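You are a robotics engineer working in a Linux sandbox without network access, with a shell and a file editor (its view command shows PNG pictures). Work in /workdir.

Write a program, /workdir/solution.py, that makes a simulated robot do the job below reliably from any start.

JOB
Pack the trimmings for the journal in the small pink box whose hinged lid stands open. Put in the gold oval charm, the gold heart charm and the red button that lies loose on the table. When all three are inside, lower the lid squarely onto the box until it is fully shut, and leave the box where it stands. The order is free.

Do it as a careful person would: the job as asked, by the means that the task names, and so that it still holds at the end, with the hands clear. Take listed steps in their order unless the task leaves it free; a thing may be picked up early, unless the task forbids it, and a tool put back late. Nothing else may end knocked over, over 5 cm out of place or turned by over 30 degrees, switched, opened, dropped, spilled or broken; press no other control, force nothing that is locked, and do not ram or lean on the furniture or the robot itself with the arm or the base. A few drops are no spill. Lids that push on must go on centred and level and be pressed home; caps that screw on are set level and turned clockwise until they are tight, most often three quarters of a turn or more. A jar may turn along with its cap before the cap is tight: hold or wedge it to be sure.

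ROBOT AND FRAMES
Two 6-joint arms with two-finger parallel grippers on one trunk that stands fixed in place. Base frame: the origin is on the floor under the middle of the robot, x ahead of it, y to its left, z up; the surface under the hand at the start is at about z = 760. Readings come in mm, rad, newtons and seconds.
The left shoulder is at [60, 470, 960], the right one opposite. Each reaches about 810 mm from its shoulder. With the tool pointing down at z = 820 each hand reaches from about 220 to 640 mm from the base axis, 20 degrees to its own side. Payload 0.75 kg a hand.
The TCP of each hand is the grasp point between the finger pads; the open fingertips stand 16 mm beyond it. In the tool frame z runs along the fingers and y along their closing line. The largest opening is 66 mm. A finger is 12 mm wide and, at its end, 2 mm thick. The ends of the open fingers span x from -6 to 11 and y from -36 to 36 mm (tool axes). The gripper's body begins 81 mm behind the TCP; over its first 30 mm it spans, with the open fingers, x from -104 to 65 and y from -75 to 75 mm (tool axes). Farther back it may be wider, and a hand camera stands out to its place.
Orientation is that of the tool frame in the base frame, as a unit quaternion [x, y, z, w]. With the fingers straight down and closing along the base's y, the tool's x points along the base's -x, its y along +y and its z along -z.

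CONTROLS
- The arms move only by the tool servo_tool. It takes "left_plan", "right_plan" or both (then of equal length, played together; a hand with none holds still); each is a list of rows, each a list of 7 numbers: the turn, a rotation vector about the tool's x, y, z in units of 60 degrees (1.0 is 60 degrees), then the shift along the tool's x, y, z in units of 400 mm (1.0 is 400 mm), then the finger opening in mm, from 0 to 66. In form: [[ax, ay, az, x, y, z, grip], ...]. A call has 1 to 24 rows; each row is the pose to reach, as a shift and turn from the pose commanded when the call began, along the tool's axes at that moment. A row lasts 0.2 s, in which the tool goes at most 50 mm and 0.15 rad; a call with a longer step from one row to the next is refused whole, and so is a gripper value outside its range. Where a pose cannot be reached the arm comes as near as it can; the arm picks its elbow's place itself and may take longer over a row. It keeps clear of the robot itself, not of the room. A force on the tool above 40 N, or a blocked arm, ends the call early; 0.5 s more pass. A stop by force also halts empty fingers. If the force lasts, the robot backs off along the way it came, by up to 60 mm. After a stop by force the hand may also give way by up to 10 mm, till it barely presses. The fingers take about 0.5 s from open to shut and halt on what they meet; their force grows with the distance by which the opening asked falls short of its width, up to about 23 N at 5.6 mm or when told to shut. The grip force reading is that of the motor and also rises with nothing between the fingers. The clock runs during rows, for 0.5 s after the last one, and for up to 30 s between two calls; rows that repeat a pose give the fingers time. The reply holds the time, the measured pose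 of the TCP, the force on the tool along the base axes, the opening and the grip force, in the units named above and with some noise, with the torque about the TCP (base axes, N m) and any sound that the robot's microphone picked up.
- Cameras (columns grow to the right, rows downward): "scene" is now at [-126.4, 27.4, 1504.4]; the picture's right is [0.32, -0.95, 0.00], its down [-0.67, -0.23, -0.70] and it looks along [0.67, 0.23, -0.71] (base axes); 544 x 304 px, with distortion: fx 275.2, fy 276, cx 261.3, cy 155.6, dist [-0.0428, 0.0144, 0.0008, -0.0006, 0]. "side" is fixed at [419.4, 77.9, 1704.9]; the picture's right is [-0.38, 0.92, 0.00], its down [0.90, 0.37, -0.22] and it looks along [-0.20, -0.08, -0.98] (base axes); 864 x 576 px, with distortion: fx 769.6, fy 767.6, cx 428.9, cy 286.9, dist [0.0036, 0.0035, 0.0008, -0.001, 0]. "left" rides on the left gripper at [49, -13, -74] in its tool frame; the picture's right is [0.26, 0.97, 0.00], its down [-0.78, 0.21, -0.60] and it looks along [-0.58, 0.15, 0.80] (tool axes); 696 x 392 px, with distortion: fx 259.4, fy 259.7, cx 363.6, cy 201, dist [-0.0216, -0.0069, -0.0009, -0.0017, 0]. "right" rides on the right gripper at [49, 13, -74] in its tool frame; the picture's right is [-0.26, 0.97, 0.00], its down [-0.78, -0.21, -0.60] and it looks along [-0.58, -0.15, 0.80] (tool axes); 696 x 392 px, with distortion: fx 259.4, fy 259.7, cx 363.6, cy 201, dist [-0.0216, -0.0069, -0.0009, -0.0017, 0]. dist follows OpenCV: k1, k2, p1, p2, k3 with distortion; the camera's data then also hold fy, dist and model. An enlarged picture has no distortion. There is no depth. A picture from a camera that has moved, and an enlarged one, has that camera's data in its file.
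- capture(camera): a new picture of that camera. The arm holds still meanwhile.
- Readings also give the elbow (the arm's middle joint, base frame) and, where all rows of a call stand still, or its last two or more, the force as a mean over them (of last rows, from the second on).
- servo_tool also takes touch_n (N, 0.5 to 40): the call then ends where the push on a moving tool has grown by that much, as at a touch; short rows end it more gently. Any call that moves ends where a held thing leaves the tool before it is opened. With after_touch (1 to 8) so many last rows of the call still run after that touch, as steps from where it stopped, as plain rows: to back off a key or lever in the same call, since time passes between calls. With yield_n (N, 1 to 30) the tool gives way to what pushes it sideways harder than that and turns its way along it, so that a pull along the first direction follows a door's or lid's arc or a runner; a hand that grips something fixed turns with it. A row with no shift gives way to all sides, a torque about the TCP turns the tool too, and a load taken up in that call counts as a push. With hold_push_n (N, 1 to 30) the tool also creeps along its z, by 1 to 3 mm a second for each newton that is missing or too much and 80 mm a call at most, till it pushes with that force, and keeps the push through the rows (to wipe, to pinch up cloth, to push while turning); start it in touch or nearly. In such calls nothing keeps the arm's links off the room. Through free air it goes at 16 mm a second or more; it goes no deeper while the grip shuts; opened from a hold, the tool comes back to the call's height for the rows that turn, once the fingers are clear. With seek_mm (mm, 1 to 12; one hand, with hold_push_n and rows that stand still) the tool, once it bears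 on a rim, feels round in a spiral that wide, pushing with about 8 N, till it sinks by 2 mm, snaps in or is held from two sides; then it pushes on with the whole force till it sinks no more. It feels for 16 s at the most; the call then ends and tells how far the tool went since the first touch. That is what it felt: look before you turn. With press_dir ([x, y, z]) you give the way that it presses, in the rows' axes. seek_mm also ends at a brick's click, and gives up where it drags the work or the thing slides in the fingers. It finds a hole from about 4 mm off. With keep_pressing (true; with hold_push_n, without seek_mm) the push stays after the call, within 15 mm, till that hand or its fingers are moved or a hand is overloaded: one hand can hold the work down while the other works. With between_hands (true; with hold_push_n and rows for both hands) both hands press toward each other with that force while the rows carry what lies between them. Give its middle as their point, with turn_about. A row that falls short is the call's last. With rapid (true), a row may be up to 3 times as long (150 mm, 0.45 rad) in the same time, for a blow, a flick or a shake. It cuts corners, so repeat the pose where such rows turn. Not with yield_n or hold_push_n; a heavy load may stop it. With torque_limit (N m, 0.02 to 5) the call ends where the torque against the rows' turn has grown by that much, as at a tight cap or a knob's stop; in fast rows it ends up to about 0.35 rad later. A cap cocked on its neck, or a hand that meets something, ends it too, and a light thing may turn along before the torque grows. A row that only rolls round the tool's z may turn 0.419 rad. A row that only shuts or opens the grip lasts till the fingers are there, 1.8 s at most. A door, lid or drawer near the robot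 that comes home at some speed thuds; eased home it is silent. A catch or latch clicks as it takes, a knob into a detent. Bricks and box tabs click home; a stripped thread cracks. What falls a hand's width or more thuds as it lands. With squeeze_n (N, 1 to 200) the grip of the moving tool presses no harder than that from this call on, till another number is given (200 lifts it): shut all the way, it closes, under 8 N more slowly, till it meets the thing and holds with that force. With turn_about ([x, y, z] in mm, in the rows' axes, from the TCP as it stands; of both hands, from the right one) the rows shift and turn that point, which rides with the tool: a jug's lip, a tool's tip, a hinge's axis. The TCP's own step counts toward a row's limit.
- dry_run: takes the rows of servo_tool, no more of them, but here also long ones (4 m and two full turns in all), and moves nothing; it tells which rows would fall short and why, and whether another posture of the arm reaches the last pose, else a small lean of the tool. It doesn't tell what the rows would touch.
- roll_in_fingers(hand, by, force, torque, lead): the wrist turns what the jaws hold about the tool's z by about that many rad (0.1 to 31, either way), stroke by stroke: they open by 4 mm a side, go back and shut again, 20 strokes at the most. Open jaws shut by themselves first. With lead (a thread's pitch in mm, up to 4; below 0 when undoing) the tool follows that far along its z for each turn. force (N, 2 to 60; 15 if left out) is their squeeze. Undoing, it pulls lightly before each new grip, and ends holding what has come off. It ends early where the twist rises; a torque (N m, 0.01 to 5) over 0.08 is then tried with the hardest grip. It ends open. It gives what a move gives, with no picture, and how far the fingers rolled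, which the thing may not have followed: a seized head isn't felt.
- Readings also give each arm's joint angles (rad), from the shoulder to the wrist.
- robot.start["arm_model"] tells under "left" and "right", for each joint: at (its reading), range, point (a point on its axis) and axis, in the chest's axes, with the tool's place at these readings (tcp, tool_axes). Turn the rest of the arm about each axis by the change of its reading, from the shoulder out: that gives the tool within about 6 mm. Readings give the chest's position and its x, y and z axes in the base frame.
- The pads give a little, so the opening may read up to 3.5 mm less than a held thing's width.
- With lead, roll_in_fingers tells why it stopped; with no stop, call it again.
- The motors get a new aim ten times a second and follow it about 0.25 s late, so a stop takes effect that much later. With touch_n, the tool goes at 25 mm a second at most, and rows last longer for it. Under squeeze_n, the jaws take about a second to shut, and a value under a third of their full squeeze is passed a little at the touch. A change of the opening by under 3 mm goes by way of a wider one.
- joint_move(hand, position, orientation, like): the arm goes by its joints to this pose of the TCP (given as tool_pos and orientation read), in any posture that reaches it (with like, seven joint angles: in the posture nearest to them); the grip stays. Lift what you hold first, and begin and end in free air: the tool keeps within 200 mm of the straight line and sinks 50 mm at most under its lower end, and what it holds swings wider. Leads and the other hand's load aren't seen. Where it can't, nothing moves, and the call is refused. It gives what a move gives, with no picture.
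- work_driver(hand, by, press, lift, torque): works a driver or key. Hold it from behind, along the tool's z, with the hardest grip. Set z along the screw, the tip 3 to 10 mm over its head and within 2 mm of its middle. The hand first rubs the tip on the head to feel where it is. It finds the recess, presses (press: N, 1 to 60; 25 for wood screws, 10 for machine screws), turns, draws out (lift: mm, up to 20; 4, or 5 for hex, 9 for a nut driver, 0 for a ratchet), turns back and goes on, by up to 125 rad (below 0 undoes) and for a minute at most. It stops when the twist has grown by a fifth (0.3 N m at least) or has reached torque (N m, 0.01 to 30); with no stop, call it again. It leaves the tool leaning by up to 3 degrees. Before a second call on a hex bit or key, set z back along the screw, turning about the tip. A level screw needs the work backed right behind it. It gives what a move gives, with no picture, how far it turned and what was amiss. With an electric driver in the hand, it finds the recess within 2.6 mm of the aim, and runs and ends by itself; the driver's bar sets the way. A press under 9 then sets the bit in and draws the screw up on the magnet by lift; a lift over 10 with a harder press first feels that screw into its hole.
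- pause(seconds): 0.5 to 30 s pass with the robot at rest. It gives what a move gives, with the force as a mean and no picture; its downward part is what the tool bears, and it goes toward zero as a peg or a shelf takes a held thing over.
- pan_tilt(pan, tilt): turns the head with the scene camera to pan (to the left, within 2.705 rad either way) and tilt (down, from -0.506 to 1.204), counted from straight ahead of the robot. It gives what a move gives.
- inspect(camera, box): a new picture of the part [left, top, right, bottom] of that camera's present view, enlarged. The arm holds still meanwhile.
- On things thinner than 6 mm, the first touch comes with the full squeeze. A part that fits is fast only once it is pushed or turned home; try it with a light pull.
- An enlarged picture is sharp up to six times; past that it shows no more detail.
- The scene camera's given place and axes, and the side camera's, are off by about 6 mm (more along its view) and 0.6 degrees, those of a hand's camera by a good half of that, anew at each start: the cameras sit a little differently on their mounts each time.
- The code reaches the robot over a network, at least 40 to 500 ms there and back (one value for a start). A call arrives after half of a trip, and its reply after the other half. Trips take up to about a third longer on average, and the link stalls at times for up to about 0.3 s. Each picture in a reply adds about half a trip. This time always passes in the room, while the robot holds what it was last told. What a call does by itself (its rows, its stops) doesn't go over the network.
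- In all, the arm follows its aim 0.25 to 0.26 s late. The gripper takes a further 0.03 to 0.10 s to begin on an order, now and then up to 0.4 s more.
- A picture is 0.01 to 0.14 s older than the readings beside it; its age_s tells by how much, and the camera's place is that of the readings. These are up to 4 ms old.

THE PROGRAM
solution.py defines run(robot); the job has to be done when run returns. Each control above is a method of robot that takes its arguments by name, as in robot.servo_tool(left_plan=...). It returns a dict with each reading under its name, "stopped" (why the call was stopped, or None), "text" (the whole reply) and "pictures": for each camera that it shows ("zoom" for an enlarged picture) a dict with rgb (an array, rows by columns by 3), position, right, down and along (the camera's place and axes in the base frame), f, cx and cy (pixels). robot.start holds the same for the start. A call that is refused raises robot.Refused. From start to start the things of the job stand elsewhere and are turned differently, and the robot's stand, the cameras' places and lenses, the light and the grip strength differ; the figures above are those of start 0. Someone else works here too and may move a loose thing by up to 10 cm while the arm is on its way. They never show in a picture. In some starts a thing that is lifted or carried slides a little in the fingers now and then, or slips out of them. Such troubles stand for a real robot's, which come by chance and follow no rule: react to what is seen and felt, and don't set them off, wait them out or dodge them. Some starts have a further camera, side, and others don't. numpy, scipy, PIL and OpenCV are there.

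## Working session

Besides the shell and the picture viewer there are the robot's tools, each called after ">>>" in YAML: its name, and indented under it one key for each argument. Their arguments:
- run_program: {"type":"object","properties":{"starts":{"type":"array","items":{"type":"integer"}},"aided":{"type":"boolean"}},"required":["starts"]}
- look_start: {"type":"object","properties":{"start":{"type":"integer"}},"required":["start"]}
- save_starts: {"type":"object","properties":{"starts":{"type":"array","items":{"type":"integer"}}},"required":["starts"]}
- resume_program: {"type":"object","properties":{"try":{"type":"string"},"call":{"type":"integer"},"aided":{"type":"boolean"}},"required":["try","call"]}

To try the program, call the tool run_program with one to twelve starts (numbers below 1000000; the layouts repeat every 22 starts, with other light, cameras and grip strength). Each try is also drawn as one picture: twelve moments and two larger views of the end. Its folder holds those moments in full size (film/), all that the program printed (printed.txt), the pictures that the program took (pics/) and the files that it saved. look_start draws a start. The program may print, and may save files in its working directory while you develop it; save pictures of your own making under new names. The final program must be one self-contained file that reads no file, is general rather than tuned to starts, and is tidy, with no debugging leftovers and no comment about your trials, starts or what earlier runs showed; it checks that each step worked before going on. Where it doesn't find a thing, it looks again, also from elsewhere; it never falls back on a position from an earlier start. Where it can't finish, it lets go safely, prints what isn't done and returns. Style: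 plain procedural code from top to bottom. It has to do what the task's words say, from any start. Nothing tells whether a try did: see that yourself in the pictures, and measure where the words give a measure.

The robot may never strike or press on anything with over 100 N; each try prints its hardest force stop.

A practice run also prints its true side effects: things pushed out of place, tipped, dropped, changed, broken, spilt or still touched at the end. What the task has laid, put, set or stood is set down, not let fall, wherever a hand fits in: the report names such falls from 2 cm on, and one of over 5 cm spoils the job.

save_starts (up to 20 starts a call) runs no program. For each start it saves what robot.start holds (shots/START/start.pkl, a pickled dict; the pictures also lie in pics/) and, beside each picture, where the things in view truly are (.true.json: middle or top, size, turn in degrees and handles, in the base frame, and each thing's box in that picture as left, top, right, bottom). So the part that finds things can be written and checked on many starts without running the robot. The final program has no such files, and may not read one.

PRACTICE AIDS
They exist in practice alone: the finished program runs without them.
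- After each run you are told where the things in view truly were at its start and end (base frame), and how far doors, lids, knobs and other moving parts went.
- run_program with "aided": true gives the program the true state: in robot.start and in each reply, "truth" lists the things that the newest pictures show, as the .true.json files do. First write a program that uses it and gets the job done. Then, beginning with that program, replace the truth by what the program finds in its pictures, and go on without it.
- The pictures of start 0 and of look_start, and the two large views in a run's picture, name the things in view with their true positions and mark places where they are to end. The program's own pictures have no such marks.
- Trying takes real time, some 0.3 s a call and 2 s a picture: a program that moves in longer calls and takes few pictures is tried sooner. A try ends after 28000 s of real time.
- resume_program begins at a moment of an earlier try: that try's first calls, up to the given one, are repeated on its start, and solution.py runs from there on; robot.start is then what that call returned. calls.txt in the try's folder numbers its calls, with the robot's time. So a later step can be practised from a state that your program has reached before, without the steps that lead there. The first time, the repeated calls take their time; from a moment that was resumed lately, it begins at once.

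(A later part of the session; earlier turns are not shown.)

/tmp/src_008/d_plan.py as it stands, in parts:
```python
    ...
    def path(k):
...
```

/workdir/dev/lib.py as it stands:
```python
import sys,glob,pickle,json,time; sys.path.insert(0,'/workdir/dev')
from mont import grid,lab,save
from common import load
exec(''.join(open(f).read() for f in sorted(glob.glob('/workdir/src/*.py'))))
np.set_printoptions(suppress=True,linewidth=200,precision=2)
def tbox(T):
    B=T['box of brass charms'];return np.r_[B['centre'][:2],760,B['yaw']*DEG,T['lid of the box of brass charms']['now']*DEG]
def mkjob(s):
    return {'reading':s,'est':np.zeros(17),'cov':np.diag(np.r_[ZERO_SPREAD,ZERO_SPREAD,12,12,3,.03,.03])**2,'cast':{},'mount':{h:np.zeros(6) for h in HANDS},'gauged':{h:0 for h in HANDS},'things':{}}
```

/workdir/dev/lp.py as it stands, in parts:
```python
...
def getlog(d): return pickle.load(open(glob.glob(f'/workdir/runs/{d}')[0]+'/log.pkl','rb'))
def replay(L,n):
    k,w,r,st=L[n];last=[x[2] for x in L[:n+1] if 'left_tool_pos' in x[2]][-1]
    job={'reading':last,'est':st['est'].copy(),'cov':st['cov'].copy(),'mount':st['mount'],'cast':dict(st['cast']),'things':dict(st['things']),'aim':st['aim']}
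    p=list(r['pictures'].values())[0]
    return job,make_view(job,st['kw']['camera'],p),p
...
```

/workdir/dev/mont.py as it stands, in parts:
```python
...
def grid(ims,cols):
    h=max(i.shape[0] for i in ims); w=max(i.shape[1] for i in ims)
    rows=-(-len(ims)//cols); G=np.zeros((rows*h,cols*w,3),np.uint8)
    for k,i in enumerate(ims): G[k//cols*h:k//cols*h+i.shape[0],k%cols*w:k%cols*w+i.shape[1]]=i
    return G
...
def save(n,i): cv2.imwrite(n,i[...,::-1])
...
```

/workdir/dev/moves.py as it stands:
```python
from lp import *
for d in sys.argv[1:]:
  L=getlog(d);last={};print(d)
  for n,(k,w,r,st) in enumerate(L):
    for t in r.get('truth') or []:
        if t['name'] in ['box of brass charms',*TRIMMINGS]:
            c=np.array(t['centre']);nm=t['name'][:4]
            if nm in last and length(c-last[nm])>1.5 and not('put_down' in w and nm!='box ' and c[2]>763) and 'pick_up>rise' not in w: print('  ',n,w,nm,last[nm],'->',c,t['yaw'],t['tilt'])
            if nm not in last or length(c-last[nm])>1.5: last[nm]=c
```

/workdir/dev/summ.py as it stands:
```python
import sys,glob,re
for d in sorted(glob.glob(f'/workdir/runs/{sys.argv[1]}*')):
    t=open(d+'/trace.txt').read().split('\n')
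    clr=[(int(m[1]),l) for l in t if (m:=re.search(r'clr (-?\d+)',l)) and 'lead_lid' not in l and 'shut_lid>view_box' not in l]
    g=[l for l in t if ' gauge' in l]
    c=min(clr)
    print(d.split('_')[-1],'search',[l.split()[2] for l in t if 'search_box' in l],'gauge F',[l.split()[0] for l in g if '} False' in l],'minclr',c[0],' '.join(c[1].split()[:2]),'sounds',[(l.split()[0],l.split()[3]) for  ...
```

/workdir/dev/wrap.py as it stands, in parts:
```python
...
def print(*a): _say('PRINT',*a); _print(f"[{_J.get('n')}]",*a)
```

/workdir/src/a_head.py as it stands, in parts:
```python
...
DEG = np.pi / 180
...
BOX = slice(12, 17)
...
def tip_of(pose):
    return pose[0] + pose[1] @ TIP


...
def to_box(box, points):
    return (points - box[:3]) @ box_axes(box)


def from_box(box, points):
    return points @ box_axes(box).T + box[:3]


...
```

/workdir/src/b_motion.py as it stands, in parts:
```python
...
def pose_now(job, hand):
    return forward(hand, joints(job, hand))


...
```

>>> run_program:
  starts: [14,1,10,4]
  aided: true

```text
start 14: the program ran to its end; ended at 364 s after 186 calls; force stops 0; side effects: none; picture: runs/012_start14/film.png
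truly, at the start (base frame, mm): oval charm middle [350.0, 114.0, 761.0], turned 61.0 degrees; box of brass charms middle [363.0, 23.0, 778.0], turned 15.0 degrees; heart charm middle [394.0, -170.0, 761.0], turned -55.0 degrees; button middle [379.0, -53.0, 762.0], turned 53.0 degrees; lid of the box of brass charms middle [347.0, 81.0, 842.0], turned to 105.0 degrees (shut 0.0, open 105.0); square acrylic block middle [552.0, -171.0, 770.0], turned -77.0 degrees; long lettering stamp middle [552.0, -171.0, 764.0], turned 103.0 degrees; pink ledger card middle [615.0, 33.0, 763.0], turned -82.0 degrees; scrap paper sheet middle [655.0, 72.0, 763.0], its own corners [[522.0, 219.0, 763.0], [565.0, -104.0, 763.0], [789.0, -74.0, 763.0], [746.0, 249.0, 763.0]], 100% lying open; ink pad lid middle [614.0, -278.0, 766.0], turned -4.0 degrees; black ink pad middle [659.0, -159.0, 771.0], turned -74.0 degrees
truly, at the end (base frame, mm): oval charm middle [392.0, 20.0, 765.0], turned -167.0 degrees; box of brass charms middle [363.0, 25.0, 778.0], turned 15.0 degrees; heart charm middle [342.0, 35.0, 765.0], turned 73.0 degrees; button middle [369.0, 38.0, 766.0], turned -131.0 degrees; lid of the box of brass charms middle [364.0, 21.0, 799.0], turned to -0.0 degrees (shut 0.0, open 105.0); white tag middle [540.0, -610.0, 760.0], turned -96.0 degrees; heat tool switch middle [660.0, -621.0, 820.0], slid to 0.0 (shut 0.0, open 12.0); ink pad lid middle [614.0, -278.0, 766.0], turned -4.0 degrees; heat tool middle [660.0, -608.0, 788.0], turned -90.0 degrees; kraft backing card middle [535.0, -750.0, 760.0], turned -86.0 degrees
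truly, parts that move: lid of the box of brass charms turns from 0 (shut) to 105 (open) degrees: 105 at the start, -0 to 105 on the way, -0 at the end; heat tool switch slides from 0 (shut) to 12 (open) mm: 0 at the start, 0 to 0 on the way, 0 at the end
[186] The trimmings are in the box and its lid is shut.

start 1: the program ran to its end; ended at 351 s after 201 calls; force stops 0; side effects: none; picture: runs/012_start1/film.png
truly, at the start (base frame, mm): oval charm middle [447.0, 158.0, 761.0], turned 103.0 degrees; box of brass charms middle [356.0, 90.0, 778.0], turned -66.0 degrees; heart charm middle [390.0, -152.0, 761.0], turned -109.0 degrees; button middle [361.0, -81.0, 762.0], turned -68.0 degrees; lid of the box of brass charms middle [410.0, 115.0, 842.0], turned to 105.0 degrees (shut 0.0, open 105.0); square acrylic block middle [552.0, -172.0, 770.0], turned -77.0 degrees; long lettering stamp middle [552.0, -172.0, 764.0], turned 103.0 degrees; pink ledger card middle [616.0, 33.0, 763.0], turned -82.0 degrees; scrap paper sheet middle [656.0, 72.0, 763.0], its own corners [[522.0, 219.0, 763.0], [565.0, -104.0, 763.0], [789.0, -74.0, 763.0], [746.0, 249.0, 763.0]], 100% lying open
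truly, at the end (base frame, mm): oval charm middle [368.0, 58.0, 765.0], turned -76.0 degrees; box of brass charms middle [357.0, 90.0, 778.0], turned -66.0 degrees; heart charm middle [352.0, 119.0, 765.0], turned -134.0 degrees; button middle [370.0, 94.0, 766.0], turned 73.0 degrees; lid of the box of brass charms middle [354.0, 89.0, 799.0], turned to -0.0 degrees (shut 0.0, open 105.0); white tag middle [540.0, -610.0, 760.0], turned -96.0 degrees; heat tool switch middle [660.0, -621.0, 820.0], slid to 0.0 (shut 0.0, open 12.0); ink pad lid middle [614.0, -278.0, 766.0], turned -4.0 degrees; heat tool middle [660.0, -608.0, 788.0], turned -90.0 degrees; heat tool cord middle [462.0, -796.0, 765.0]; kraft backing card middle [535.0, -750.0, 760.0], turned -86.0 degrees
truly, parts that move: lid of the box of brass charms turns from 0 (shut) to 105 (open) degrees: 105 at the start, -0 to 105 on the way, -0 at the end; heat tool switch slides from 0 (shut) to 12 (open) mm: 0 at the start, 0 to 0 on the way, 0 at the end
[201] The trimmings are in the box and its lid is shut.

start 10: the program ran to its end; ended at 511 s after 320 calls; force stops 0; side effects: none; picture: runs/012_start10/film.png
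truly, at the start (base frame, mm): oval charm middle [431.0, 214.0, 761.0], turned -136.0 degrees; box of brass charms middle [454.0, 22.0, 778.0], turned 100.0 degrees; heart charm middle [356.0, -50.0, 761.0], turned -153.0 degrees; button middle [268.0, -113.0, 762.0], turned -118.0 degrees; lid of the box of brass charms middle [395.0, 11.0, 842.0], turned to 105.0 degrees (shut 0.0, open 105.0); square acrylic block middle [552.0, -172.0, 770.0], turned -77.0 degrees; long lettering stamp middle [552.0, -172.0, 764.0], turned 103.0 degrees; ink pad lid middle [614.0, -278.0, 766.0], turned -4.0 degrees; black ink pad middle [659.0, -159.0, 771.0], turned -74.0 degrees; pink ledger card middle [616.0, 33.0, 763.0], turned -82.0 degrees; small monogram stamp middle [728.0, -199.0, 764.0], turned -106.0 degrees; grey pear stamp middle [740.0, -245.0, 765.0], turned -90.0 degrees; scrap paper sheet middle [656.0, 72.0, 763.0], its own corners [[522.0, 219.0, 763.0], [565.0, -104.0, 763.0], [789.0, -74.0, 763.0], [746.0, 249.0, 763.0]], 100% lying open
truly, at the end (base frame, mm): oval charm middle [448.0, -10.0, 765.0], turned -70.0 degrees; box of brass charms middle [449.0, 24.0, 778.0], turned 102.0 degrees; heart charm middle [442.0, -8.0, 768.0], turned -142.0 degrees; button middle [439.0, 26.0, 766.0], turned -159.0 degrees; lid of the box of brass charms middle [453.0, 25.0, 799.0], turned to -0.0 degrees (shut 0.0, open 105.0); white tag middle [540.0, -610.0, 760.0], turned -96.0 degrees; heat tool switch middle [660.0, -621.0, 820.0], slid to 0.0 (shut 0.0, open 12.0); heat tool cord middle [462.0, -796.0, 765.0]; kraft backing card middle [535.0, -750.0, 760.0], turned -86.0 degrees; heat tool middle [660.0, -608.0, 788.0], turned -90.0 degrees; ink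 pad lid middle [614.0, -278.0, 766.0], turned -4.0 degrees
truly, parts that move: lid of the box of brass charms turns from 0 (shut) to 105 (open) degrees: 105 at the start, -0 to 105 on the way, -0 at the end; heat tool switch slides from 0 (shut) to 12 (open) mm: 0 at the start, 0 to 0 on the way, 0 at the end
[320] The trimmings are in the box and its lid is shut.

start 4: the program ran to its end; ended at 592 s after 355 calls; force stops 0; side effects: none; picture: runs/012_start4/film.png
truly, at the start (base frame, mm): oval charm middle [504.0, 213.0, 761.0], turned -29.0 degrees; box of brass charms middle [446.0, 85.0, 778.0], turned 60.0 degrees; heart charm middle [413.0, -210.0, 761.0], turned 33.0 degrees; button middle [326.0, -175.0, 762.0], turned 20.0 degrees; lid of the box of brass charms middle [394.0, 115.0, 842.0], turned to 105.0 degrees (shut 0.0, open 105.0); square acrylic block middle [552.0, -171.0, 770.0], turned -77.0 degrees; long lettering stamp middle [552.0, -171.0, 764.0], turned 103.0 degrees; ink pad lid middle [614.0, -278.0, 766.0], turned -4.0 degrees; black ink pad middle [659.0, -159.0, 771.0], turned -74.0 degrees; pink ledger card middle [615.0, 33.0, 763.0], turned -82.0 degrees
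truly, at the end (base frame, mm): oval charm middle [446.0, 81.0, 769.0], turned 58.0 degrees; box of brass charms middle [444.0, 88.0, 778.0], turned 59.0 degrees; heart charm middle [417.0, 81.0, 765.0], turned 180.0 degrees; button middle [449.0, 72.0, 766.0], turned -146.0 degrees; lid of the box of brass charms middle [448.0, 86.0, 799.0], turned to -0.0 degrees (shut 0.0, open 105.0); white tag middle [540.0, -610.0, 760.0], turned -96.0 degrees; heat tool switch middle [660.0, -621.0, 820.0], slid to 0.0 (shut 0.0, open 12.0); ink pad lid middle [614.0, -278.0, 766.0], turned -4.0 degrees; heat tool middle [660.0, -608.0, 788.0], turned -90.0 degrees; kraft backing card middle [535.0, -750.0, 760.0], turned -86.0 degrees; heat tool cord middle [462.0, -796.0, 765.0]
truly, parts that move: lid of the box of brass charms turns from 0 (shut) to 105 (open) degrees: 105 at the start, -0 to 105 on the way, -0 at the end; heat tool switch slides from 0 (shut) to 12 (open) mm: 0 at the start, 0 to 0 on the way, 0 at the end
[34] Setback: the fingers missed the oval charm
[52] Setback: the fingers missed the oval charm
[72] Setback: the fingers missed the oval charm
[142] Setback: the left arm stopped short: stopped in row 4 (left hand): the held thing left the tool; the commanded pose is now the measured one
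[142] Setback: the heart charm slipped out of the fingers
[355] The trimmings are in the box and its lid is shut.
```

```bash
cd /workdir; python dev/summ.py 012; python dev/moves.py 012_start4 012_start10 012_start14 012_start1; sed -n '18,100p' runs/012_start4/trace.txt | cut -c1-180
```

```text
start1 search ['0.95'] gauge F [] minclr 11 [157] put_down sounds [] lid ['-0.7'] scan 0 highcarry 0
start10 search ['0.94'] gauge F [] minclr 10 [134] put_down>glide sounds [('[308]', 'thud')] lid ['-0.5'] scan 41 highcarry 0
start14 search ['0.93'] gauge F [] minclr 8 [67] put_down>glide sounds [] lid ['-0.2'] scan 0 highcarry 0
start4 search ['0.99'] gauge F [] minclr 9 [205] put_down sounds [('[142]', 'in'), ('[344]', 'thud')] lid ['-0.7'] scan 19 highcarry 0
012_start4
   34 pick_up>pinch_up>set_grip oval [504. 213. 761.] -> [509. 209. 761.] -24.0 0
   35 get_clear>set_grip oval [509. 209. 761.] -> [506. 211. 762.] -24.0 2
   36 get_clear>rise>glide oval [506. 211. 762.] -> [505. 212. 761.] -24.0 0
   53 get_clear>set_grip oval [505. 212. 761.] -> [510. 209. 761.] -23.0 0
   72 pick_up>pinch_up>set_grip oval [510. 209. 761.] -> [500. 207. 761.] -1.0 0
   73 get_clear>set_grip oval [500. 207. 761.] -> [497. 208. 761.] -1.0 0
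   106 pick_up>pinch_up>rise>glide hear [ 413. -210.  761.] -> [ 413. -209.  780.] 31.0 0
   114 put_down>set_grip hear [381. -47. 768.] -> [381. -48. 761.] 54.0 0
   139 pick_up>pinch_up>set_grip hear [381. -48. 761.] -> [383. -52. 762.] 39.0 0
   140 pick_up>pinch_up>rise>glide hear [383. -52. 762.] -> [384. -49. 773.] 40.0 0
   171 pick_up>pinch_up>rise>glide butt [ 326. -175.  762.] -> [ 326. -176.  778.] 20.0 0
   178 put_down>set_grip butt [382. -46. 768.] -> [382. -46. 762.] 25.0 0
   203 pick_up>pinch_up>rise>glide butt [382. -46. 762.] -> [382. -45. 782.] 25.0 3
   238 pick_up>pinch_up>rise>glide oval [497. 208. 761.] -> [498. 208. 779.] -2.0 1
   342 shut_lid>lead_lid_down butt [452.  70. 766.] -> [450.  70. 766.] -146.0 0
   343 shut_lid>lead_lid_down oval [449.  79. 769.] -> [447.  79. 769.] 58.0 0
   343 shut_lid>lead_lid_down box  [446.  85. 778.] -> [445.  87. 778.] 59.0 0
   343 shut_lid>lead_lid_down hear [419.  78. 765.] -> [418.  80. 765.] 180.0 0
   344 shut_lid>lead_lid_down butt [450.  70. 766.] -> [449.  72. 766.] -146.0 0
   345 shut_lid>lead_lid_down oval [447.  79. 769.] -> [446.  81. 769.] 58.0 0
012_start10
   32 pick_up>pinch_up>set_grip oval [431. 214. 761.] -> [429. 212. 762.] -135.0 1
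   33 pick_up>pinch_up>rise>glide oval [429. 212. 762.] -> [430. 213. 779.] -135.0 1
   59 pick_up>slide_out>touch_down>nudge hear [356. -50. 761.] -> [357. -52. 761.] -153.0 0
   65 pick_up>slide_out hear [357. -52. 761.] -> [350. -39. 762.] -153.0 0
   66 pick_up>slide_out hear [350. -39. 762.] -> [344. -31. 764.] -148.0 24
   67 pick_up>slide_out hear [344. -31. 764.] -> [345. -31. 761.] -151.0 0
   91 pick_up>pinch_up>set_grip hear [345. -31. 761.] -> [346. -29. 762.] -149.0 1
   92 pick_up>pinch_up>rise>glide hear [346. -29. 762.] -> [342. -29. 773.] -149.0 1
   124 pick_up>pinch_up>rise>glide butt [ 268. -113.  762.] -> [ 270. -109.  774.] -118.0 3
   135 put_down>set_grip box  [454.  22. 778.] -> [452.  23. 778.] 100.0 0
   307 shut_lid>lead_lid_down oval [451. -10. 765.] -> [449. -10. 765.] -70.0 0
   307 shut_lid>lead_lid_down box  [452.  23. 778.] -> [450.  24. 778.] 102.0 0
   307 shut_lid>lead_lid_down hear [445.  -8. 768.] -> [443.  -8. 768.] -143.0 0
   307 shut_lid>lead_lid_down butt [443.  25. 766.] -> [440.  26. 766.] -159.0 0
012_start14
   30 pick_up>slide_out oval [350. 114. 761.] -> [338. 122. 761.] 60.0 0
   31 pick_up>slide_out oval [338. 122. 761.] -> [325. 129. 761.] 61.0 0
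   32 pick_up>slide_out oval [325. 129. 761.] -> [308. 139. 761.] 61.0 0
   33 pick_up>slide_out oval [308. 139. 761.] -> [293. 148. 761.] 61.0 1
   34 pick_up>slide_out oval [293. 148. 761.] -> [280. 156. 761.] 61.0 1
   35 pick_up>slide_out>rise>glide oval [280. 156. 761.] -> [275. 164. 761.] 61.0 0
   55 pick_up>pinch_up>set_grip oval [275. 164. 761.] -> [274. 162. 762.] 61.0 0
   56 pick_up>pinch_up>rise>glide oval [274. 162. 762.] -> [274. 162. 779.] 61.0 0
   104 pick_up>pinch_up>set_grip hear [ 394. -170.  761.] -> [ 396. -168.  762.] -58.0 0
   105 pick_up>pinch_up>rise>glide hear [ 396. -168.  762.] -> [ 395. -169.  781.] -59.0 0
   140 pick_up>pinch_up>rise>glide butt [379. -53. 762.] -> [379. -53. 781.] 53.0 0
   174 shut_lid>lead_lid_down box  [363.  23. 778.] -> [363.  25. 778.] 15.0 0
012_start1
   50 pick_up>slide_out oval [447. 158. 761.] -> [458. 162. 761.] 104.0 0
   51 pick_up>slide_out oval [458. 162. 761.] -> [474. 170. 761.] 104.0 0
   52 pick_up>slide_out oval [474. 170. 761.] -> [486. 177. 762.] 104.0 1
   53 pick_up>slide_out>rise>glide oval [486. 177. 762.] -> [487. 178. 761.] 104.0 0
   72 pick_up>pinch_up>set_grip oval [487. 178. 761.] -> [486. 179. 762.] 104.0 0
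   73 pick_up>pinch_up>rise>glide oval [486. 179. 762.] -> [486. 179. 776.] 104.0 1
   122 pick_up>pinch_up>set_grip hear [ 390. -152.  761.] -> [ 391. -153.  762.] -110.0 0
   123 pick_up>pinch_up>rise>glide hear [ 391. -153.  762.] -> [ 390. -154.  780.] -110.0 0
   155 pick_up>pinch_up>rise>glide butt [361. -81. 762.] -> [361. -81. 780.] -69.0 0
[15]    seen left oval [505.9 225.9] [28.7 19. ] m0.2;
[15]    seen left hear [ 416.9 -197.1] [26.5 21.2] m0.4;
[15]    seen left butt [ 332.1 -164.1] [21.3 20. ] m0.3;
[16] pick_up>locate>go_to_see>travel l 9 tip(box) [137.7  15.7 165.3] err [-0.8  0.   0.3] dq [-0.9 -3.5  4.9  3.9 -1.8  4.3] F [-21.6, 11.1, -5.0] g 65.9 clr 70 lid 105.0
[17]    gauge {} True share 0.94 [449.7  99.1 760.6  60.9 104.9] [ 0.2 -0.2  0.6 -4.7  0.7  0.3]
[17]    seen left oval [505.6 229.1] [28.4 18.8] m0.1;
[17]    plan_pick left 0.1 0 38.0 
[18] pick_up>travel l 18 tip(box) [140.7  14.6 142.4] err [-0.4 -0.4 -7.6] dq [-0.6 14.9  0.1  4.1 -2.9 -4.2] F [9.0, -5.1, 4.5] g 38.1 clr 82 lid 105.0
[19] pick_up>travel>glide l 5 tip(box) [141.4  13.5  76. ] err [ 0.9 -0.3  6. ] dq [  0.1 -13.1   2.2  -0.8  -0.    7.9] F [3.3, -0.8, 6.2] g 38.1 clr 44 lid 105.0
[20]    gauge {} None share None [449.7  99.1 760.6  60.9 104.9] [ 0.2 -0.2  0.6 -4.7  0.7  0.3]
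[20]    seen left oval [503.3 227.5] [27.9 18.3] m0.1;
[21] pick_up>glide l 7 tip(box) [139.6  15.3  28.6] err [1.1 1.  0.6] dq [-2.5 -0.5 -1.2 -0.7  0.2  3.6] F [4.3, -2.0, 5.0] g 38.1 clr 24 lid 105.0
[22]    gauge {} None share None [449.7  99.1 760.6  60.9 104.9] [ 0.2 -0.2  0.6 -4.7  0.7  0.3]
[22]    seen left oval [503.3 226.8] [27.8 18. ] m0.1;
[23] pick_up>pinch_up>glide l 3 tip(box) [137.   16.9   7.4] err [-1.7  0.3 -0.6] dq [0.9 1.  0.5 0.3 5.7 1.9] F [0.1, 0.2, 5.4] g 38.1 clr 17 lid 105.0
[24]    gauge {} None share None [449.7  99.1 760.6  60.9 104.9] [ 0.2 -0.2  0.6 -4.7  0.7  0.3]
[24]    seen left oval [503.6 226.5] [28.3 18. ] m0.2;
[25] pick_up>pinch_up>glide l 1 tip(box) [136.7  14.3   3.1] err [ 0.1 -1.   0.1] dq [ 0.5 -0.5  0.4  3.2 -3.2 -2.8] F [-15.9, 9.3, 4.0] g 38.1 clr 18 lid 105.0
[26] pick_up>pinch_up>touch_down l (array([-0. , -0. , -1.5]),) tip(box) [136.8  13.3   2.9] F [-14.4, 8.1, 4.5] g 38.1 0.0
[27] pick_up>pinch_up>touch_down l (array([-0. , -0. , -1.5]),) tip(box) [136.8  12.8   2.7] F [-11.7, 5.6, 7.5] g 37.8 0.1
[28] pick_up>pinch_up>touch_down l (array([-0. , -0. , -1.5]),) tip(box) [136.7  12.5   2.6] F [-14.6, 7.8, 8.2] g 37.8 0.0
[29] pick_up>pinch_up>touch_down l (array([-0. , -0. , -1.5]),) tip(box) [136.6  12.1   2.5] F [-14.6, 8.4, 9.2] g 37.6 0.1
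[30] pick_up>pinch_up>touch_down l (array([0. , 0. , 2.7]),) tip(box) [136.5  11.6   2.7] F [-16.9, 9.7, 6.3] g 37.8 0.1
[31] pick_up>pinch_up>touch_down l (array([0. , 0. , 1.8]),) tip(box) [136.5  11.5   2.7] F [-7.5, 4.1, 5.2] g 37.8 0.0
[32] pick_up>pinch_up>touch_down l (array([0. , 0. , 1.4]),) tip(box) [136.4  11.4   2.7] F [-7.1, 5.4, 4.3] g 37.8 0.1
[33]    gauge {} None share None [449.7  99.1 760.6  60.9 104.9] [ 0.2 -0.2  0.6 -4.7  0.7  0.3]
[33]    seen left oval [503.5 226.6] [27.9 17.7] m0.2;
[34] pick_up>pinch_up l (0,) tip(box) [136.3  11.5   2.8] F [-8.9, 4.5, 2.6] g 0.0 25.6
[34] PRINT Setback: the fingers missed the oval charm
[35] get_clear l (19,) tip(box) [136.2  10.4   2.8] F [7.4, -3.1, 5.5] g 19.0 0.0
[36] get_clear>rise>glide l 10 tip(box) [138.2  14.9 146.3] err [-1.2  2.4 -3.7] dq [-2.   2.3  8.6 -2.7 -1.1  0.5] F [-0.6, 1.1, -9.6] g 19.0 clr 85 lid 105.0
[36]    plan_pick left 0.5 0 38.0 
[36]    plan_pick right inf 20 46.0 
[38] pick_up>locate>go_to_see>travel l 22 tip(box) [137.6  14.5 167.7] err [0.5 1.8 2.7] dq [-4.4 -6.5  2.   1.9  0.6 -2.6] F [-3.0, 1.5, -8.2] g 65.9 clr 74 lid 105.0
[39]    gauge {} True share 0.98 [449.4  98.4 760.5  60.8 104.9] [ 0.2 -0.2  0.6 -4.7  0.7  0.2]
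[39]    seen left hear [ 421.9 -193.2] [25.5 20.1] m0.0; oval [507.3 226.5] [28.2 18.9] m0.1;
[39]    plan_pick left 0.6 0 38.0 
[40] pick_up>travel l 5 tip(box) [138.6  11.4 150.1] err [-0.1 -1.4  0.1] dq [ 2.8  1.5 -3.  -1.   0.6  4.2] F [0.4, 0.3, 5.0] g 38.1 clr 83 lid 105.0
[41] pick_up>travel>glide l 6 tip(box) [138.1  11.9  70.9] err [-0.7 -1.5  0.9] dq [ 4.2 -2.4  1.3 -2.3 -0.9 -3.2] F [4.1, -2.5, 6.3] g 38.1 clr 52 lid 105.0
[42]    gauge {} True share 0.97 [449.1  98.1 760.4  60.6 105.4] [ 0.2 -0.3  0.7 -4.8  0.6  0.3]
[42]    seen left oval [506.3 225.8] [28.  18.5] m0.0; hear [ 420.3 -194.7] [28.6 19.4] m1.6;
[43] pick_up>glide l 6 tip(box) [138.5  13.2  28.5] err [-0.7 -0.8  0.5] dq [ 2.  -1.4  1.   0.2  0.7 -1.7] F [4.8, -3.0, 5.0] g 38.1 clr 29 lid 105.0
[44]    gauge {} True share 0.87 [448.6  98.  760.4  60.5 105.5] [ 0.2 -0.4  0.9 -4.9  0.6  0.5]
[44]    seen left oval [505.9 226. ] [28.2 18.2] m0.1;
[45] pick_up>pinch_up>glide l 3 tip(box) [139.6  13.4   7.6] err [-0.3  0.  -0.4] dq [ 0.1  0.4  0.9  0.3 -0.6 -0.8] F [3.0, -2.4, 4.5] g 38.1 clr 22 lid 105.0
[46]    gauge {} True share 0.75 [448.5  97.5 760.4  61.1 105.7] [ 0.2 -0.3  0.8 -4.9  0.7  0.5]
[46]    seen left oval [506.1 225.8] [27.7 17.6] m0.2;
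[47] pick_up>pinch_up>glide l 1 tip(box) [140.3  11.3   3.6] err [ 0.3 -0.6  0.6] dq [ 0.9 -2.5  2.5 -0.3 -4.5  0.6] F [2.7, -1.1, 7.4] g 37.8 clr 22 lid 105.0
[48] pick_up>pinch_up>touch_down l (array([-0. , -0. , -1.5]),) tip(box) [140.4  11.1   3.5] F [-3.3, 1.5, 10.3] g 37.8 0.0
[49] pick_up>pinch_up>touch_down l (array([0. , 0. , 3.1]),) tip(box) [140.4  11.1   3.5] F [7.4, -4.3, 7.6] g 37.8 0.0
[50] pick_up>pinch_up>touch_down l (array([0. , 0. , 2.2]),) tip(box) [140.4  11.2   3.6] F [2.4, -2.0, 3.7] g 37.9 0.1
[51]    gauge {} True share 0.85 [448.7  97.6 760.5  61.  105.7] [ 0.2 -0.3  0.8 -4.9  0.6  0.5]
[51]    seen left oval [506.3 226. ] [27.8 17.6] m0.2;
[52] pick_up>pinch_up l (0,) tip(box) [140.5  13.9   3.5] F [-8.7, 4.6, 2.2] g 0.0 26.4
[52] PRINT Setback: the fingers missed the oval charm
[53] get_clear l (19,) tip(box) [140.9  14.2   3.5] F [-13.1, 6.4, 2.5] g 19.0 0.0
[54] get_clear>rise>glide l 10 tip(box) [142.4  13.  148.7] err [ 0.4  1.3 -1.3] dq [-1.9  6.4 -6.6 -1.7  7.9  7.5] F [-1.9, 0.8, -7.8] g 19.0 clr 90 lid 105.0
[54]    plan_pick left 3.5 0 38.0 
[54]    plan_pick right inf 20 46.0 
[55] pick_up>locate>go_to_see>travel l 8 tip(box) [156.9  70.5 166.1] err [1.  1.  0.4] dq [-5.5  1.1 -2.6  6.9  2.6 -7.6] F [15.8, -6.3, 0.1] g 65.9 clr 75 lid 105.0
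[56]    gauge {} True share 0.97 [449.2  97.6 759.7  60.8 104.3] [ 0.2 -0.1  0.5 -4.9  0.6  0.4]
[56]    seen left oval [510.4 225.3] [26.8 18.8] m0.5;
[56]    plan_pick left 3.2 0 39.0 
[58] pick_up>travel l 22 tip(box) [139.4   7.5 150.4] err [-0.1 -0.9  0.4] dq [-1.5 -2.1  2.2  7.4 -3.8  2.6] F [-17.2, 9.6, -2.7] g 39.0 clr 81 lid 105.0
[59] pick_up>travel>glide l 6 tip(box) [140.3   7.9  69.7] err [ 0.   0.2 -0.3] dq [ 0.9  0.8 -0.4 -3.   0.5  6. ] F [4.3, -1.4, 5.4] g 39.0 clr 39 lid 105.0
[60]    gauge {} True share 0.89 [449.2  97.7 759.8  60.8 105. ] [ 0.2 -0.1  0.5 -4.8  0.6  0.4]
[60]    seen left oval [509.9 223.5] [27.8 18.5] m0.1;
[61] pick_up>glide l 6 tip(box) [138.8   7.9  28.1] err [ 0.  -0.2  0.1] dq [ 1.1  1.4 -3.  -2.1  3.2 -0.6] F [4.8, -1.2, 5.6] g 39.0 clr 21 lid 105.0
[62]    gauge {} None share None [449.2  97.7 759.8  60.8 105. ] [ 0.2 -0.1  0.5 -4.8  0.6  0.4]
[62]    seen left oval [509.9 223.1] [28.2 18.3] m0.1;
[63] pick_up>pinch_up>glide l 3 tip(box) [137.7   8.4   6.7] err [-0.9 -0.2 -1.3] dq [ 0.3 -1.2  7.4  2.1 -8.3 -4.4] F [4.7, -1.2, 4.0] g 39.0 clr 20 lid 105.0
[64]    gauge {} None share None [449.2  97.7 759.8  60.8 105. ] [ 0.2 -0.1  0.5 -4.8  0.6  0.4]
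[64]    seen left oval [509.9 222.7] [27.8 18. ] m0.1;
[65] pick_up>pinch_up>glide l 1 tip(box) [137.4   8.1   4. ] err [-0.9 -0.8  1. ] dq [ 0.6 -4.1  4.3  4.4 -1.8  2.9] F [-11.3, 6.5, 4.8] g 39.0 clr 19 lid 105.0
[66] pick_up>pinch_up>touch_down l (array([-0. , -0. , -1.5]),) tip(box) [137.4   7.6   3.8] F [-12.8, 7.4, 6.2] g 38.9 0.0
[67] pick_up>pinch_up>touch_down l (array([-0. , -0. , -1.5]),) tip(box) [137.6   7.6   3.7] F [-17.1, 9.2, 7.1] g 38.7 0.1
[68] pick_up>pinch_up>touch_down l (array([-0. , -0. , -1.5]),) tip(box) [137.5   6.1   3.5] F [-11.7, 5.8, 9.1] g 38.7 0.1
[69] pick_up>pinch_up>touch_down l (array([0. , 0. , 2.7]),) tip(box) [137.5   5.8   3.5] F [-8.2, 4.4, 5.8] g 38.7 0.0
[70] pick_up>pinch_up>touch_down l (array([0. , 0. , 1.6]),) tip(box) [137.5   6.    3.6] F [-8.9, 4.7, 3.9] g 38.7 0.1
[71]    gauge {} None share None [449.2  97.7 759.8  60.8 105. ] [ 0.2 -0.1  0.5 -4.8  0.6  0.4]
[71]    seen left oval [510.1 223. ] [27.9 18.2] m0.0;
[72] pick_up>pinch_up l (0,) tip(box) [138.4   6.7   3.3] F [-17.9, 10.3, 3.4] g 0.0 26.7
[72] PRINT Setback: the fingers missed the oval charm
```

```bash
cd /workdir && python dev/lp.py 012_start4 2 1 17 33 51 71 138 236; grep -n "^\[1[34][0-9]\]" runs/012_start4/trace.txt | cut -c1-200 | head -40
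```

```text
178:[130] pick_up>pinch_up>glide l 2 tip(box) [-155.6   -8.5    3.8] err [ 0.1 -0.2  0.3] dq [  0.1   5.1 -11.7  -0.5  10.2  -0.8] F [-17.0, 25.5, 3.5] g 41.0 clr 33 lid 105.0
179:[131] pick_up>pinch_up>touch_down l (array([-0. , -0. , -1.5]),) tip(box) [-155.9   -8.7    2.9] F [-18.4, 25.7, 3.2] g 41.0 0.0
180:[132] pick_up>pinch_up>touch_down l (array([-0. , -0. , -1.5]),) tip(box) [-156.    -8.8    2.8] F [-2.6, 4.2, 6.3] g 41.0 0.0
181:[133] pick_up>pinch_up>touch_down l (array([-0. , -0. , -1.5]),) tip(box) [-156.    -9.     2.8] F [-4.3, 6.5, 8.4] g 40.8 0.0
182:[134] pick_up>pinch_up>touch_down l (array([-0. , -0. , -1.5]),) tip(box) [-155.9   -9.1    2.8] F [-4.8, 8.3, 8.2] g 40.6 0.0
183:[135] pick_up>pinch_up>touch_down l (array([-0. , -0. , -1.5]),) tip(box) [-156.    -9.2    2.7] F [-6.0, 9.5, 10.5] g 40.5 0.0
184:[136] pick_up>pinch_up>touch_down l (array([0. , 0. , 3.2]),) tip(box) [-156.    -9.2    2.8] F [-9.3, 14.3, 7.6] g 40.6 0.0
185:[137] pick_up>pinch_up>touch_down l (array([0. , 0. , 2.2]),) tip(box) [-156.1   -9.3    2.8] F [-11.2, 16.8, 4.5] g 40.8 0.0
186:[138]    gauge {} None share None [444.1  87.6 759.4  60.1 105.5] [ 1.5  0.   0.4 -4.8  0.5  0.6]
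187:[138]    seen left hear [374.6 -44.5] [25.4 20.2] m0.1;
188:[139] pick_up>pinch_up l (0,) tip(box) [-156.2  -10.1    3. ] F [4.1, -3.7, 5.6] g 21.0 32.9
189:[140] pick_up>pinch_up>rise>glide l 2 tip(box) [-153.6   -9.9   14.1] err [ 1.1 -0.3 -3.9] dq [ -1.4  17.7 -22.5   0.2  10.9   1.2] F [12.0, -18.0, -8.8] g 21.0 clr 34 lid 105.0
190:[140]    plan_drop left 9.7 8 [-11.2  -6.6   7.7] 1.4s
191:[140]    plan_carry 11 0.2s
192:[141] put_down l 6 tip(box) [-74.3 -11.   47.6] err [ 0.5 -1.   1.3] dq [-1.  -4.6  5.1  4.5 -7.9 -4.8] F [16.4, -18.5, -5.7] g 21.0 clr 10 lid 105.0
193:[142] TEXT stopped in row 4 (left hand): the held thing left the tool; the commanded pose is now the measured one None t: 245.5
194:[142] PRINT Setback: the left arm stopped short: stopped in row 4 (left hand): the held thing left the tool; the commanded pose is now the measured one
195:[142] PRINT Setback: the heart charm slipped out of the fingers
196:[143] get_clear l (19,) tip(box) [-47.4 -10.2  46.9] F [12.8, -10.9, 2.3] g 19.0 0.0
197:[144] get_clear>rise>glide l 7 tip(box) [-37.6 -13.8 153.5] err [-0.8 -1.3  3.5] dq [  2.7 -14.4  15.5  -0.3 -12.6   0. ] F [-22.1, 21.2, -6.1] g 19.0 clr 80 lid 105.0
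198:[146] pick_up>locate>go_to_see>travel l 10 tip(box) [-97.5  74.8 165.9] err [-1.2 -1.6  1.7] dq [  8.9  -8.8  15.9 -22.6 -17.4  18.6] F [7.1, -18.9, -1.2] g 65.9 clr 44 lid 105.0
199:[147]    gauge {} True share 0.98 [444.5  87.3 759.5  59.7 106. ] [ 1.5  0.   0.4 -4.7  0.5  0.7]
200:[147]    seen left butt [ 322.3 -178.1] [22.7 20.7] m0.1; hear [417.   76.7] [26.  20.1] m1.1;
201:[148] pick_up>locate>go_to_see>travel l 13 tip(box) [-83.5  37.2 169.6] err [-1.1 -1.4  4.8] dq [  6.9 -17.7  18.  -10.1 -15.8  -6.7] F [-11.0, 19.5, -3.8] g 65.9 clr 61 lid 105.0
202:[149]    gauge {} True share 0.95 [444.   87.8 759.3  59.6 105.5] [ 1.4  0.1  0.4 -4.7  0.5  0.6]
203:[149]    seen left oval [493.3 208.9] [27.1 17.8] m0.2; hear [415.5  77.6] [25.4 18.8] m0.6;
204:[149]    plan_pick left 17.7 40 39.0 SLIDE
205:[149]    plan_pick right 0.1 0 39.0 
```

View /workdir/dev/m.png

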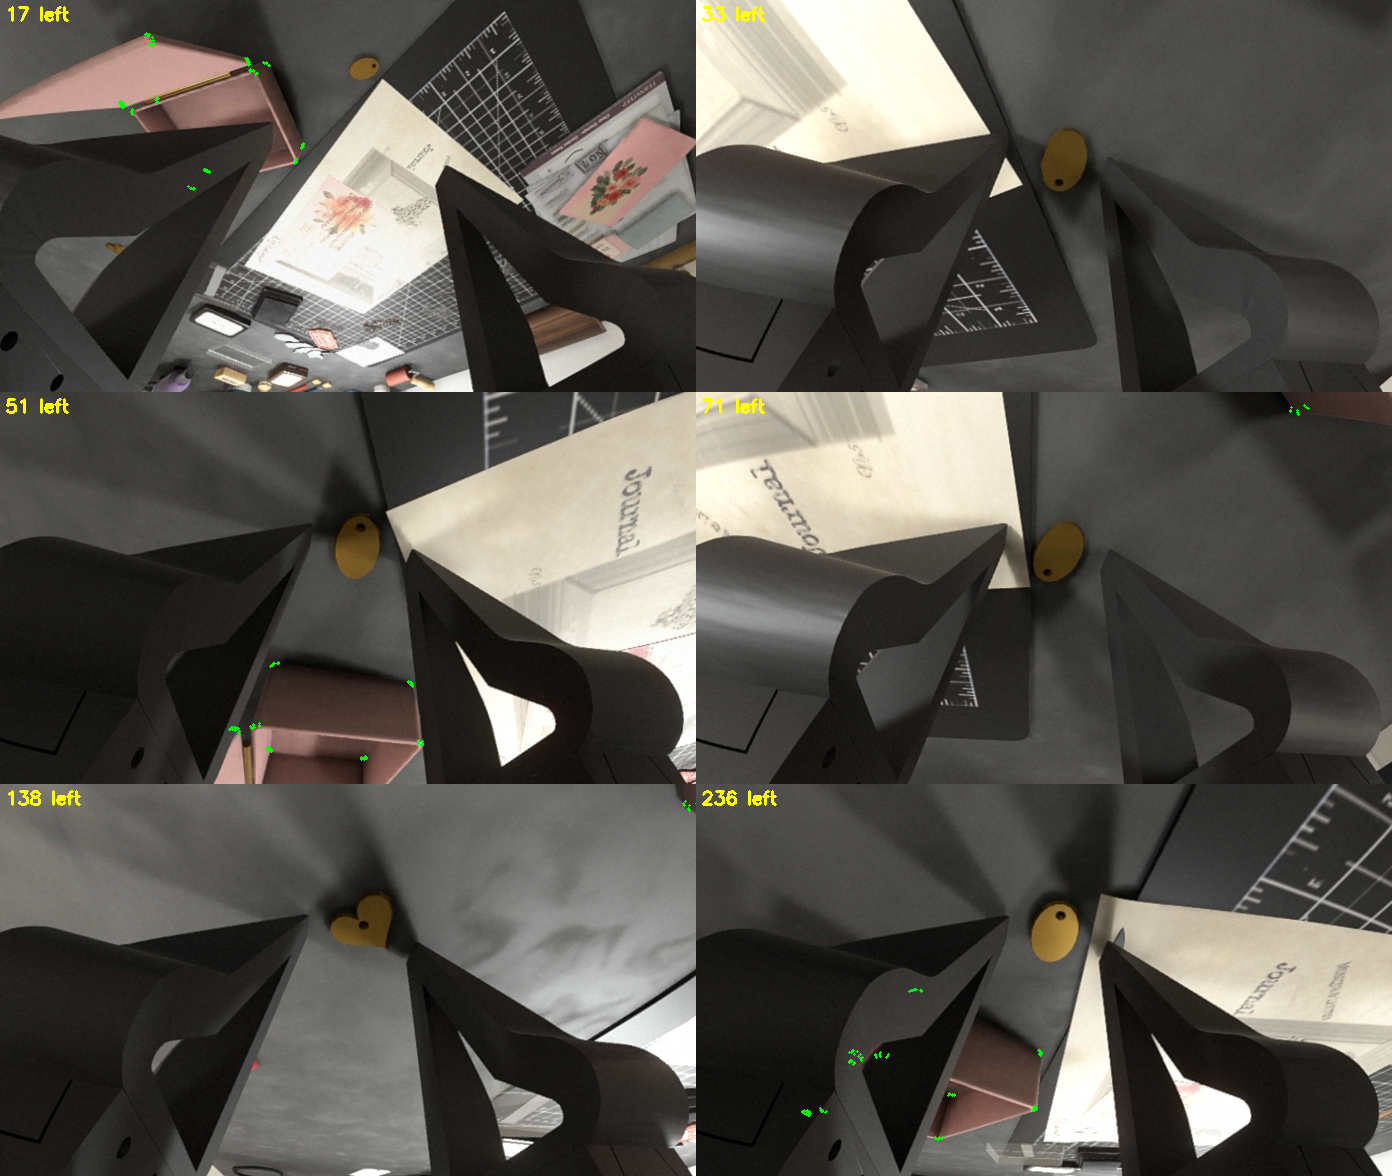

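```bash
cd /workdir && cat > dev/t_lit.py <<'E'
from lp import *
ims=[]
for d in sys.argv[1:]:
    L=getlog(d);c=0
    for n,(k,w,r,st) in enumerate(L):
        if k=='capture' and 'pick_up>locate>go_to_see' in w and c<4:
            c+=1
            job,v,p=replay(L,n)
            g=np.log(cv2.GaussianBlur(v['rgb'].mean(axis=2),(0,0),1)+10)
            m=np.hypot(*np.gradient(g))
            im=p['rgb'].copy();im[m>0.03]=(0,0,255);im[m>0.045]=(0,255,0);im[m>0.06]=(255,0,0)
            ims.append(lab(im[:260,100:600],f'{d} {n}'))
save('/workdir/dev/m.png',grid(ims,4))
E
python dev/t_lit.py 012_start4 012_start1 012_start10 012_start14 008_start17 008_start21; python - <<'E'
import sys; sys.path.insert(0,'/workdir/dev')
from lp import *
for d in ('012_start4','012_start10'):
  L=getlog(d)
  for n,(k,w,r,st) in enumerate(L[1:],1):
    ld=st['more']['load']
    if ld and k=='servo_tool':
        T={t['name']:t for t in r['truth']}
        if ld['name'] in T and 'box of brass charms' in T:
            p=pose_now({'reading':r,'est':st['est']},ld['hand']);B=T['box of brass charms']
            c=from_box(st['est'][BOX],to_box(np.r_[B['centre'][:2],760,B['yaw']*DEG],np.array(T[ld['name']]['centre'])))
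            print(d[-7:],n,w[:22],ld['name'][:4],(c-tip_of(p))@p[1],T[ld['name']]['tilt'],r[ld['hand']+'_grip_width'])
E
```

```text
_start4 106 pick_up>pinch_up>rise> hear [ 3.16  1.65 -1.61] 0 21.6
_start4 107 put_down hear [ 2.35  1.84 -1.72] 0 21.6
_start4 108 put_down hear [ 2.31  0.36 -1.95] 0 21.6
_start4 109 put_down hear [ 1.76  0.93 -1.25] 0 21.6
_start4 111 put_down>glide hear [ 1.6  -0.08 -1.26] 0 21.6
_start4 112 put_down>glide hear [ 1.46 -0.75 -1.88] 0 21.6
_start4 113 put_down>glide hear [ 1.38 -0.61 -1.29] 0 21.6
_start4 114 put_down>set_grip hear [ 2.42 -0.91  5.5 ] 0 30.6
_start4 140 pick_up>pinch_up>rise> hear [4.11 6.27 0.44] 0 21.0
_start4 141 put_down hear [ 4.35  5.89 -0.28] 8 21.0
_start4 142 put_down hear [34.21 23.01 41.29] 0 0.0
_start4 171 pick_up>pinch_up>rise> butt [-1.06  0.3  -0.99] 0 20.3
_start4 172 put_down butt [-1.35  0.3  -1.45] 1 20.3
_start4 173 put_down butt [-1.93 -0.63 -1.45] 1 20.3
_start4 175 put_down>glide butt [-1.69 -0.14 -1.88] 0 20.3
_start4 176 put_down>glide butt [-1.79 -0.63 -1.66] 0 20.3
_start4 177 put_down>glide butt [-1.63 -0.6  -2.06] 0 20.3
_start4 178 put_down>set_grip butt [-1.14 -0.29  3.74] 0 29.3
_start4 203 pick_up>pinch_up>rise> butt [-4.1  -0.66 -0.61] 3 20.5
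_start4 204 put_down butt [-3.4 -0.5 -0.8] 1 20.5
_start4 205 put_down butt [-3.16 -0.08 -0.95] 5 20.5
_start4 206 put_down butt [-3.47 -0.22 -1.42] 6 20.5
_start4 207 put_down butt [-2.8  -0.26 -1.11] 6 20.5
_start4 208 put_down butt [-3.65 -0.47 -1.49] 5 20.5
_start4 210 put_down>glide butt [-3.75 -0.19 -1.76] 5 20.5
_start4 211 put_down>glide butt [-3.02  0.2  -1.4 ] 5 20.5
_start4 212 put_down>glide butt [-3.56 -0.17 -2.16] 5 20.5
_start4 213 put_down>set_grip butt [-4.91  2.02 -0.96] 0 28.5
_start4 238 pick_up>pinch_up>rise> oval [ 3.35 -0.54  0.1 ] 1 16.6
_start4 239 put_down oval [4.15 0.02 0.16] 11 16.6
_start4 240 put_down oval [3.19 0.3  0.75] 12 16.6
_start4 241 put_down oval [ 2.75 -0.38 -0.09] 15 16.6
_start4 243 put_down>glide oval [2.47 0.06 0.42] 14 16.6
_start4 244 put_down>glide oval [3.26 0.47 0.55] 15 16.6
_start4 245 put_down>glide oval [2.88 0.54 0.23] 3 16.6
_start4 246 put_down>set_grip oval [ 2.58  1.16 -1.33] 0 25.6
start10 33 pick_up>pinch_up>rise> oval [-0.72 -1.39 -1.23] 1 16.8
start10 34 put_down oval [-0.88 -0.38 -0.77] 14 16.8
start10 35 put_down oval [-1.34 -0.05 -0.42] 29 16.8
start10 36 put_down oval [-1.72  0.31 -0.6 ] 37 16.8
start10 38 put_down>glide oval [-1.65 -0.03 -1.24] 37 16.8
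start10 39 put_down>glide oval [-1.99  0.57 -1.4 ] 37 16.8
start10 40 put_down>glide oval [-1.7   0.41 -1.12] 37 16.8
start10 41 put_down>set_grip oval [-5.23  2.85  5.91] 0 25.7
start10 92 pick_up>pinch_up>rise> hear [0.49 0.99 1.72] 1 22.6
start10 93 put_down hear [-0.56  0.87  1.45] 25 22.6
start10 94 put_down hear [-0.43  1.12  1.98] 36 22.6
start10 95 put_down hear [0.08 1.33 0.96] 43 22.6
start10 96 put_down hear [-0.97  0.63  1.58] 50 22.6
start10 97 put_down hear [0.16 1.77 1.59] 52 22.6
start10 98 put_down hear [0.39 1.35 1.17] 53 22.6
start10 100 put_down>glide hear [-0.23  2.27  0.8 ] 53 22.6
start10 101 put_down>glide hear [-0.15  2.19  1.54] 53 22.6
start10 102 put_down>glide hear [-0.46  2.28  0.76] 53 22.6
start10 103 put_down>set_grip hear [-0.08  6.42  9.06] 0 31.7
start10 124 pick_up>pinch_up>rise> butt [6.12 0.55 0.01] 3 20.4
start10 125 put_down butt [ 6.4  -0.59 -0.43] 20 20.4
start10 126 put_down butt [ 5.71 -0.66 -0.34] 28 20.4
start10 127 put_down butt [ 5.04  0.44 -0.74] 31 20.4
start10 128 put_down butt [ 4.73  0.05 -1.34] 28 20.4
start10 129 put_down butt [ 5.3  -0.48 -1.44] 22 20.4
start10 130 put_down butt [ 4.98 -0.51 -1.14] 18 20.4
start10 132 put_down>glide butt [ 4.59 -0.23 -1.35] 18 20.4
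start10 133 put_down>glide butt [ 5.27 -0.39 -1.33] 19 20.4
start10 134 put_down>glide butt [ 5.17 -0.39 -1.07] 18 20.4
start10 135 put_down>set_grip butt [ 8.22 -2.05  2.11] 0 28.3
```

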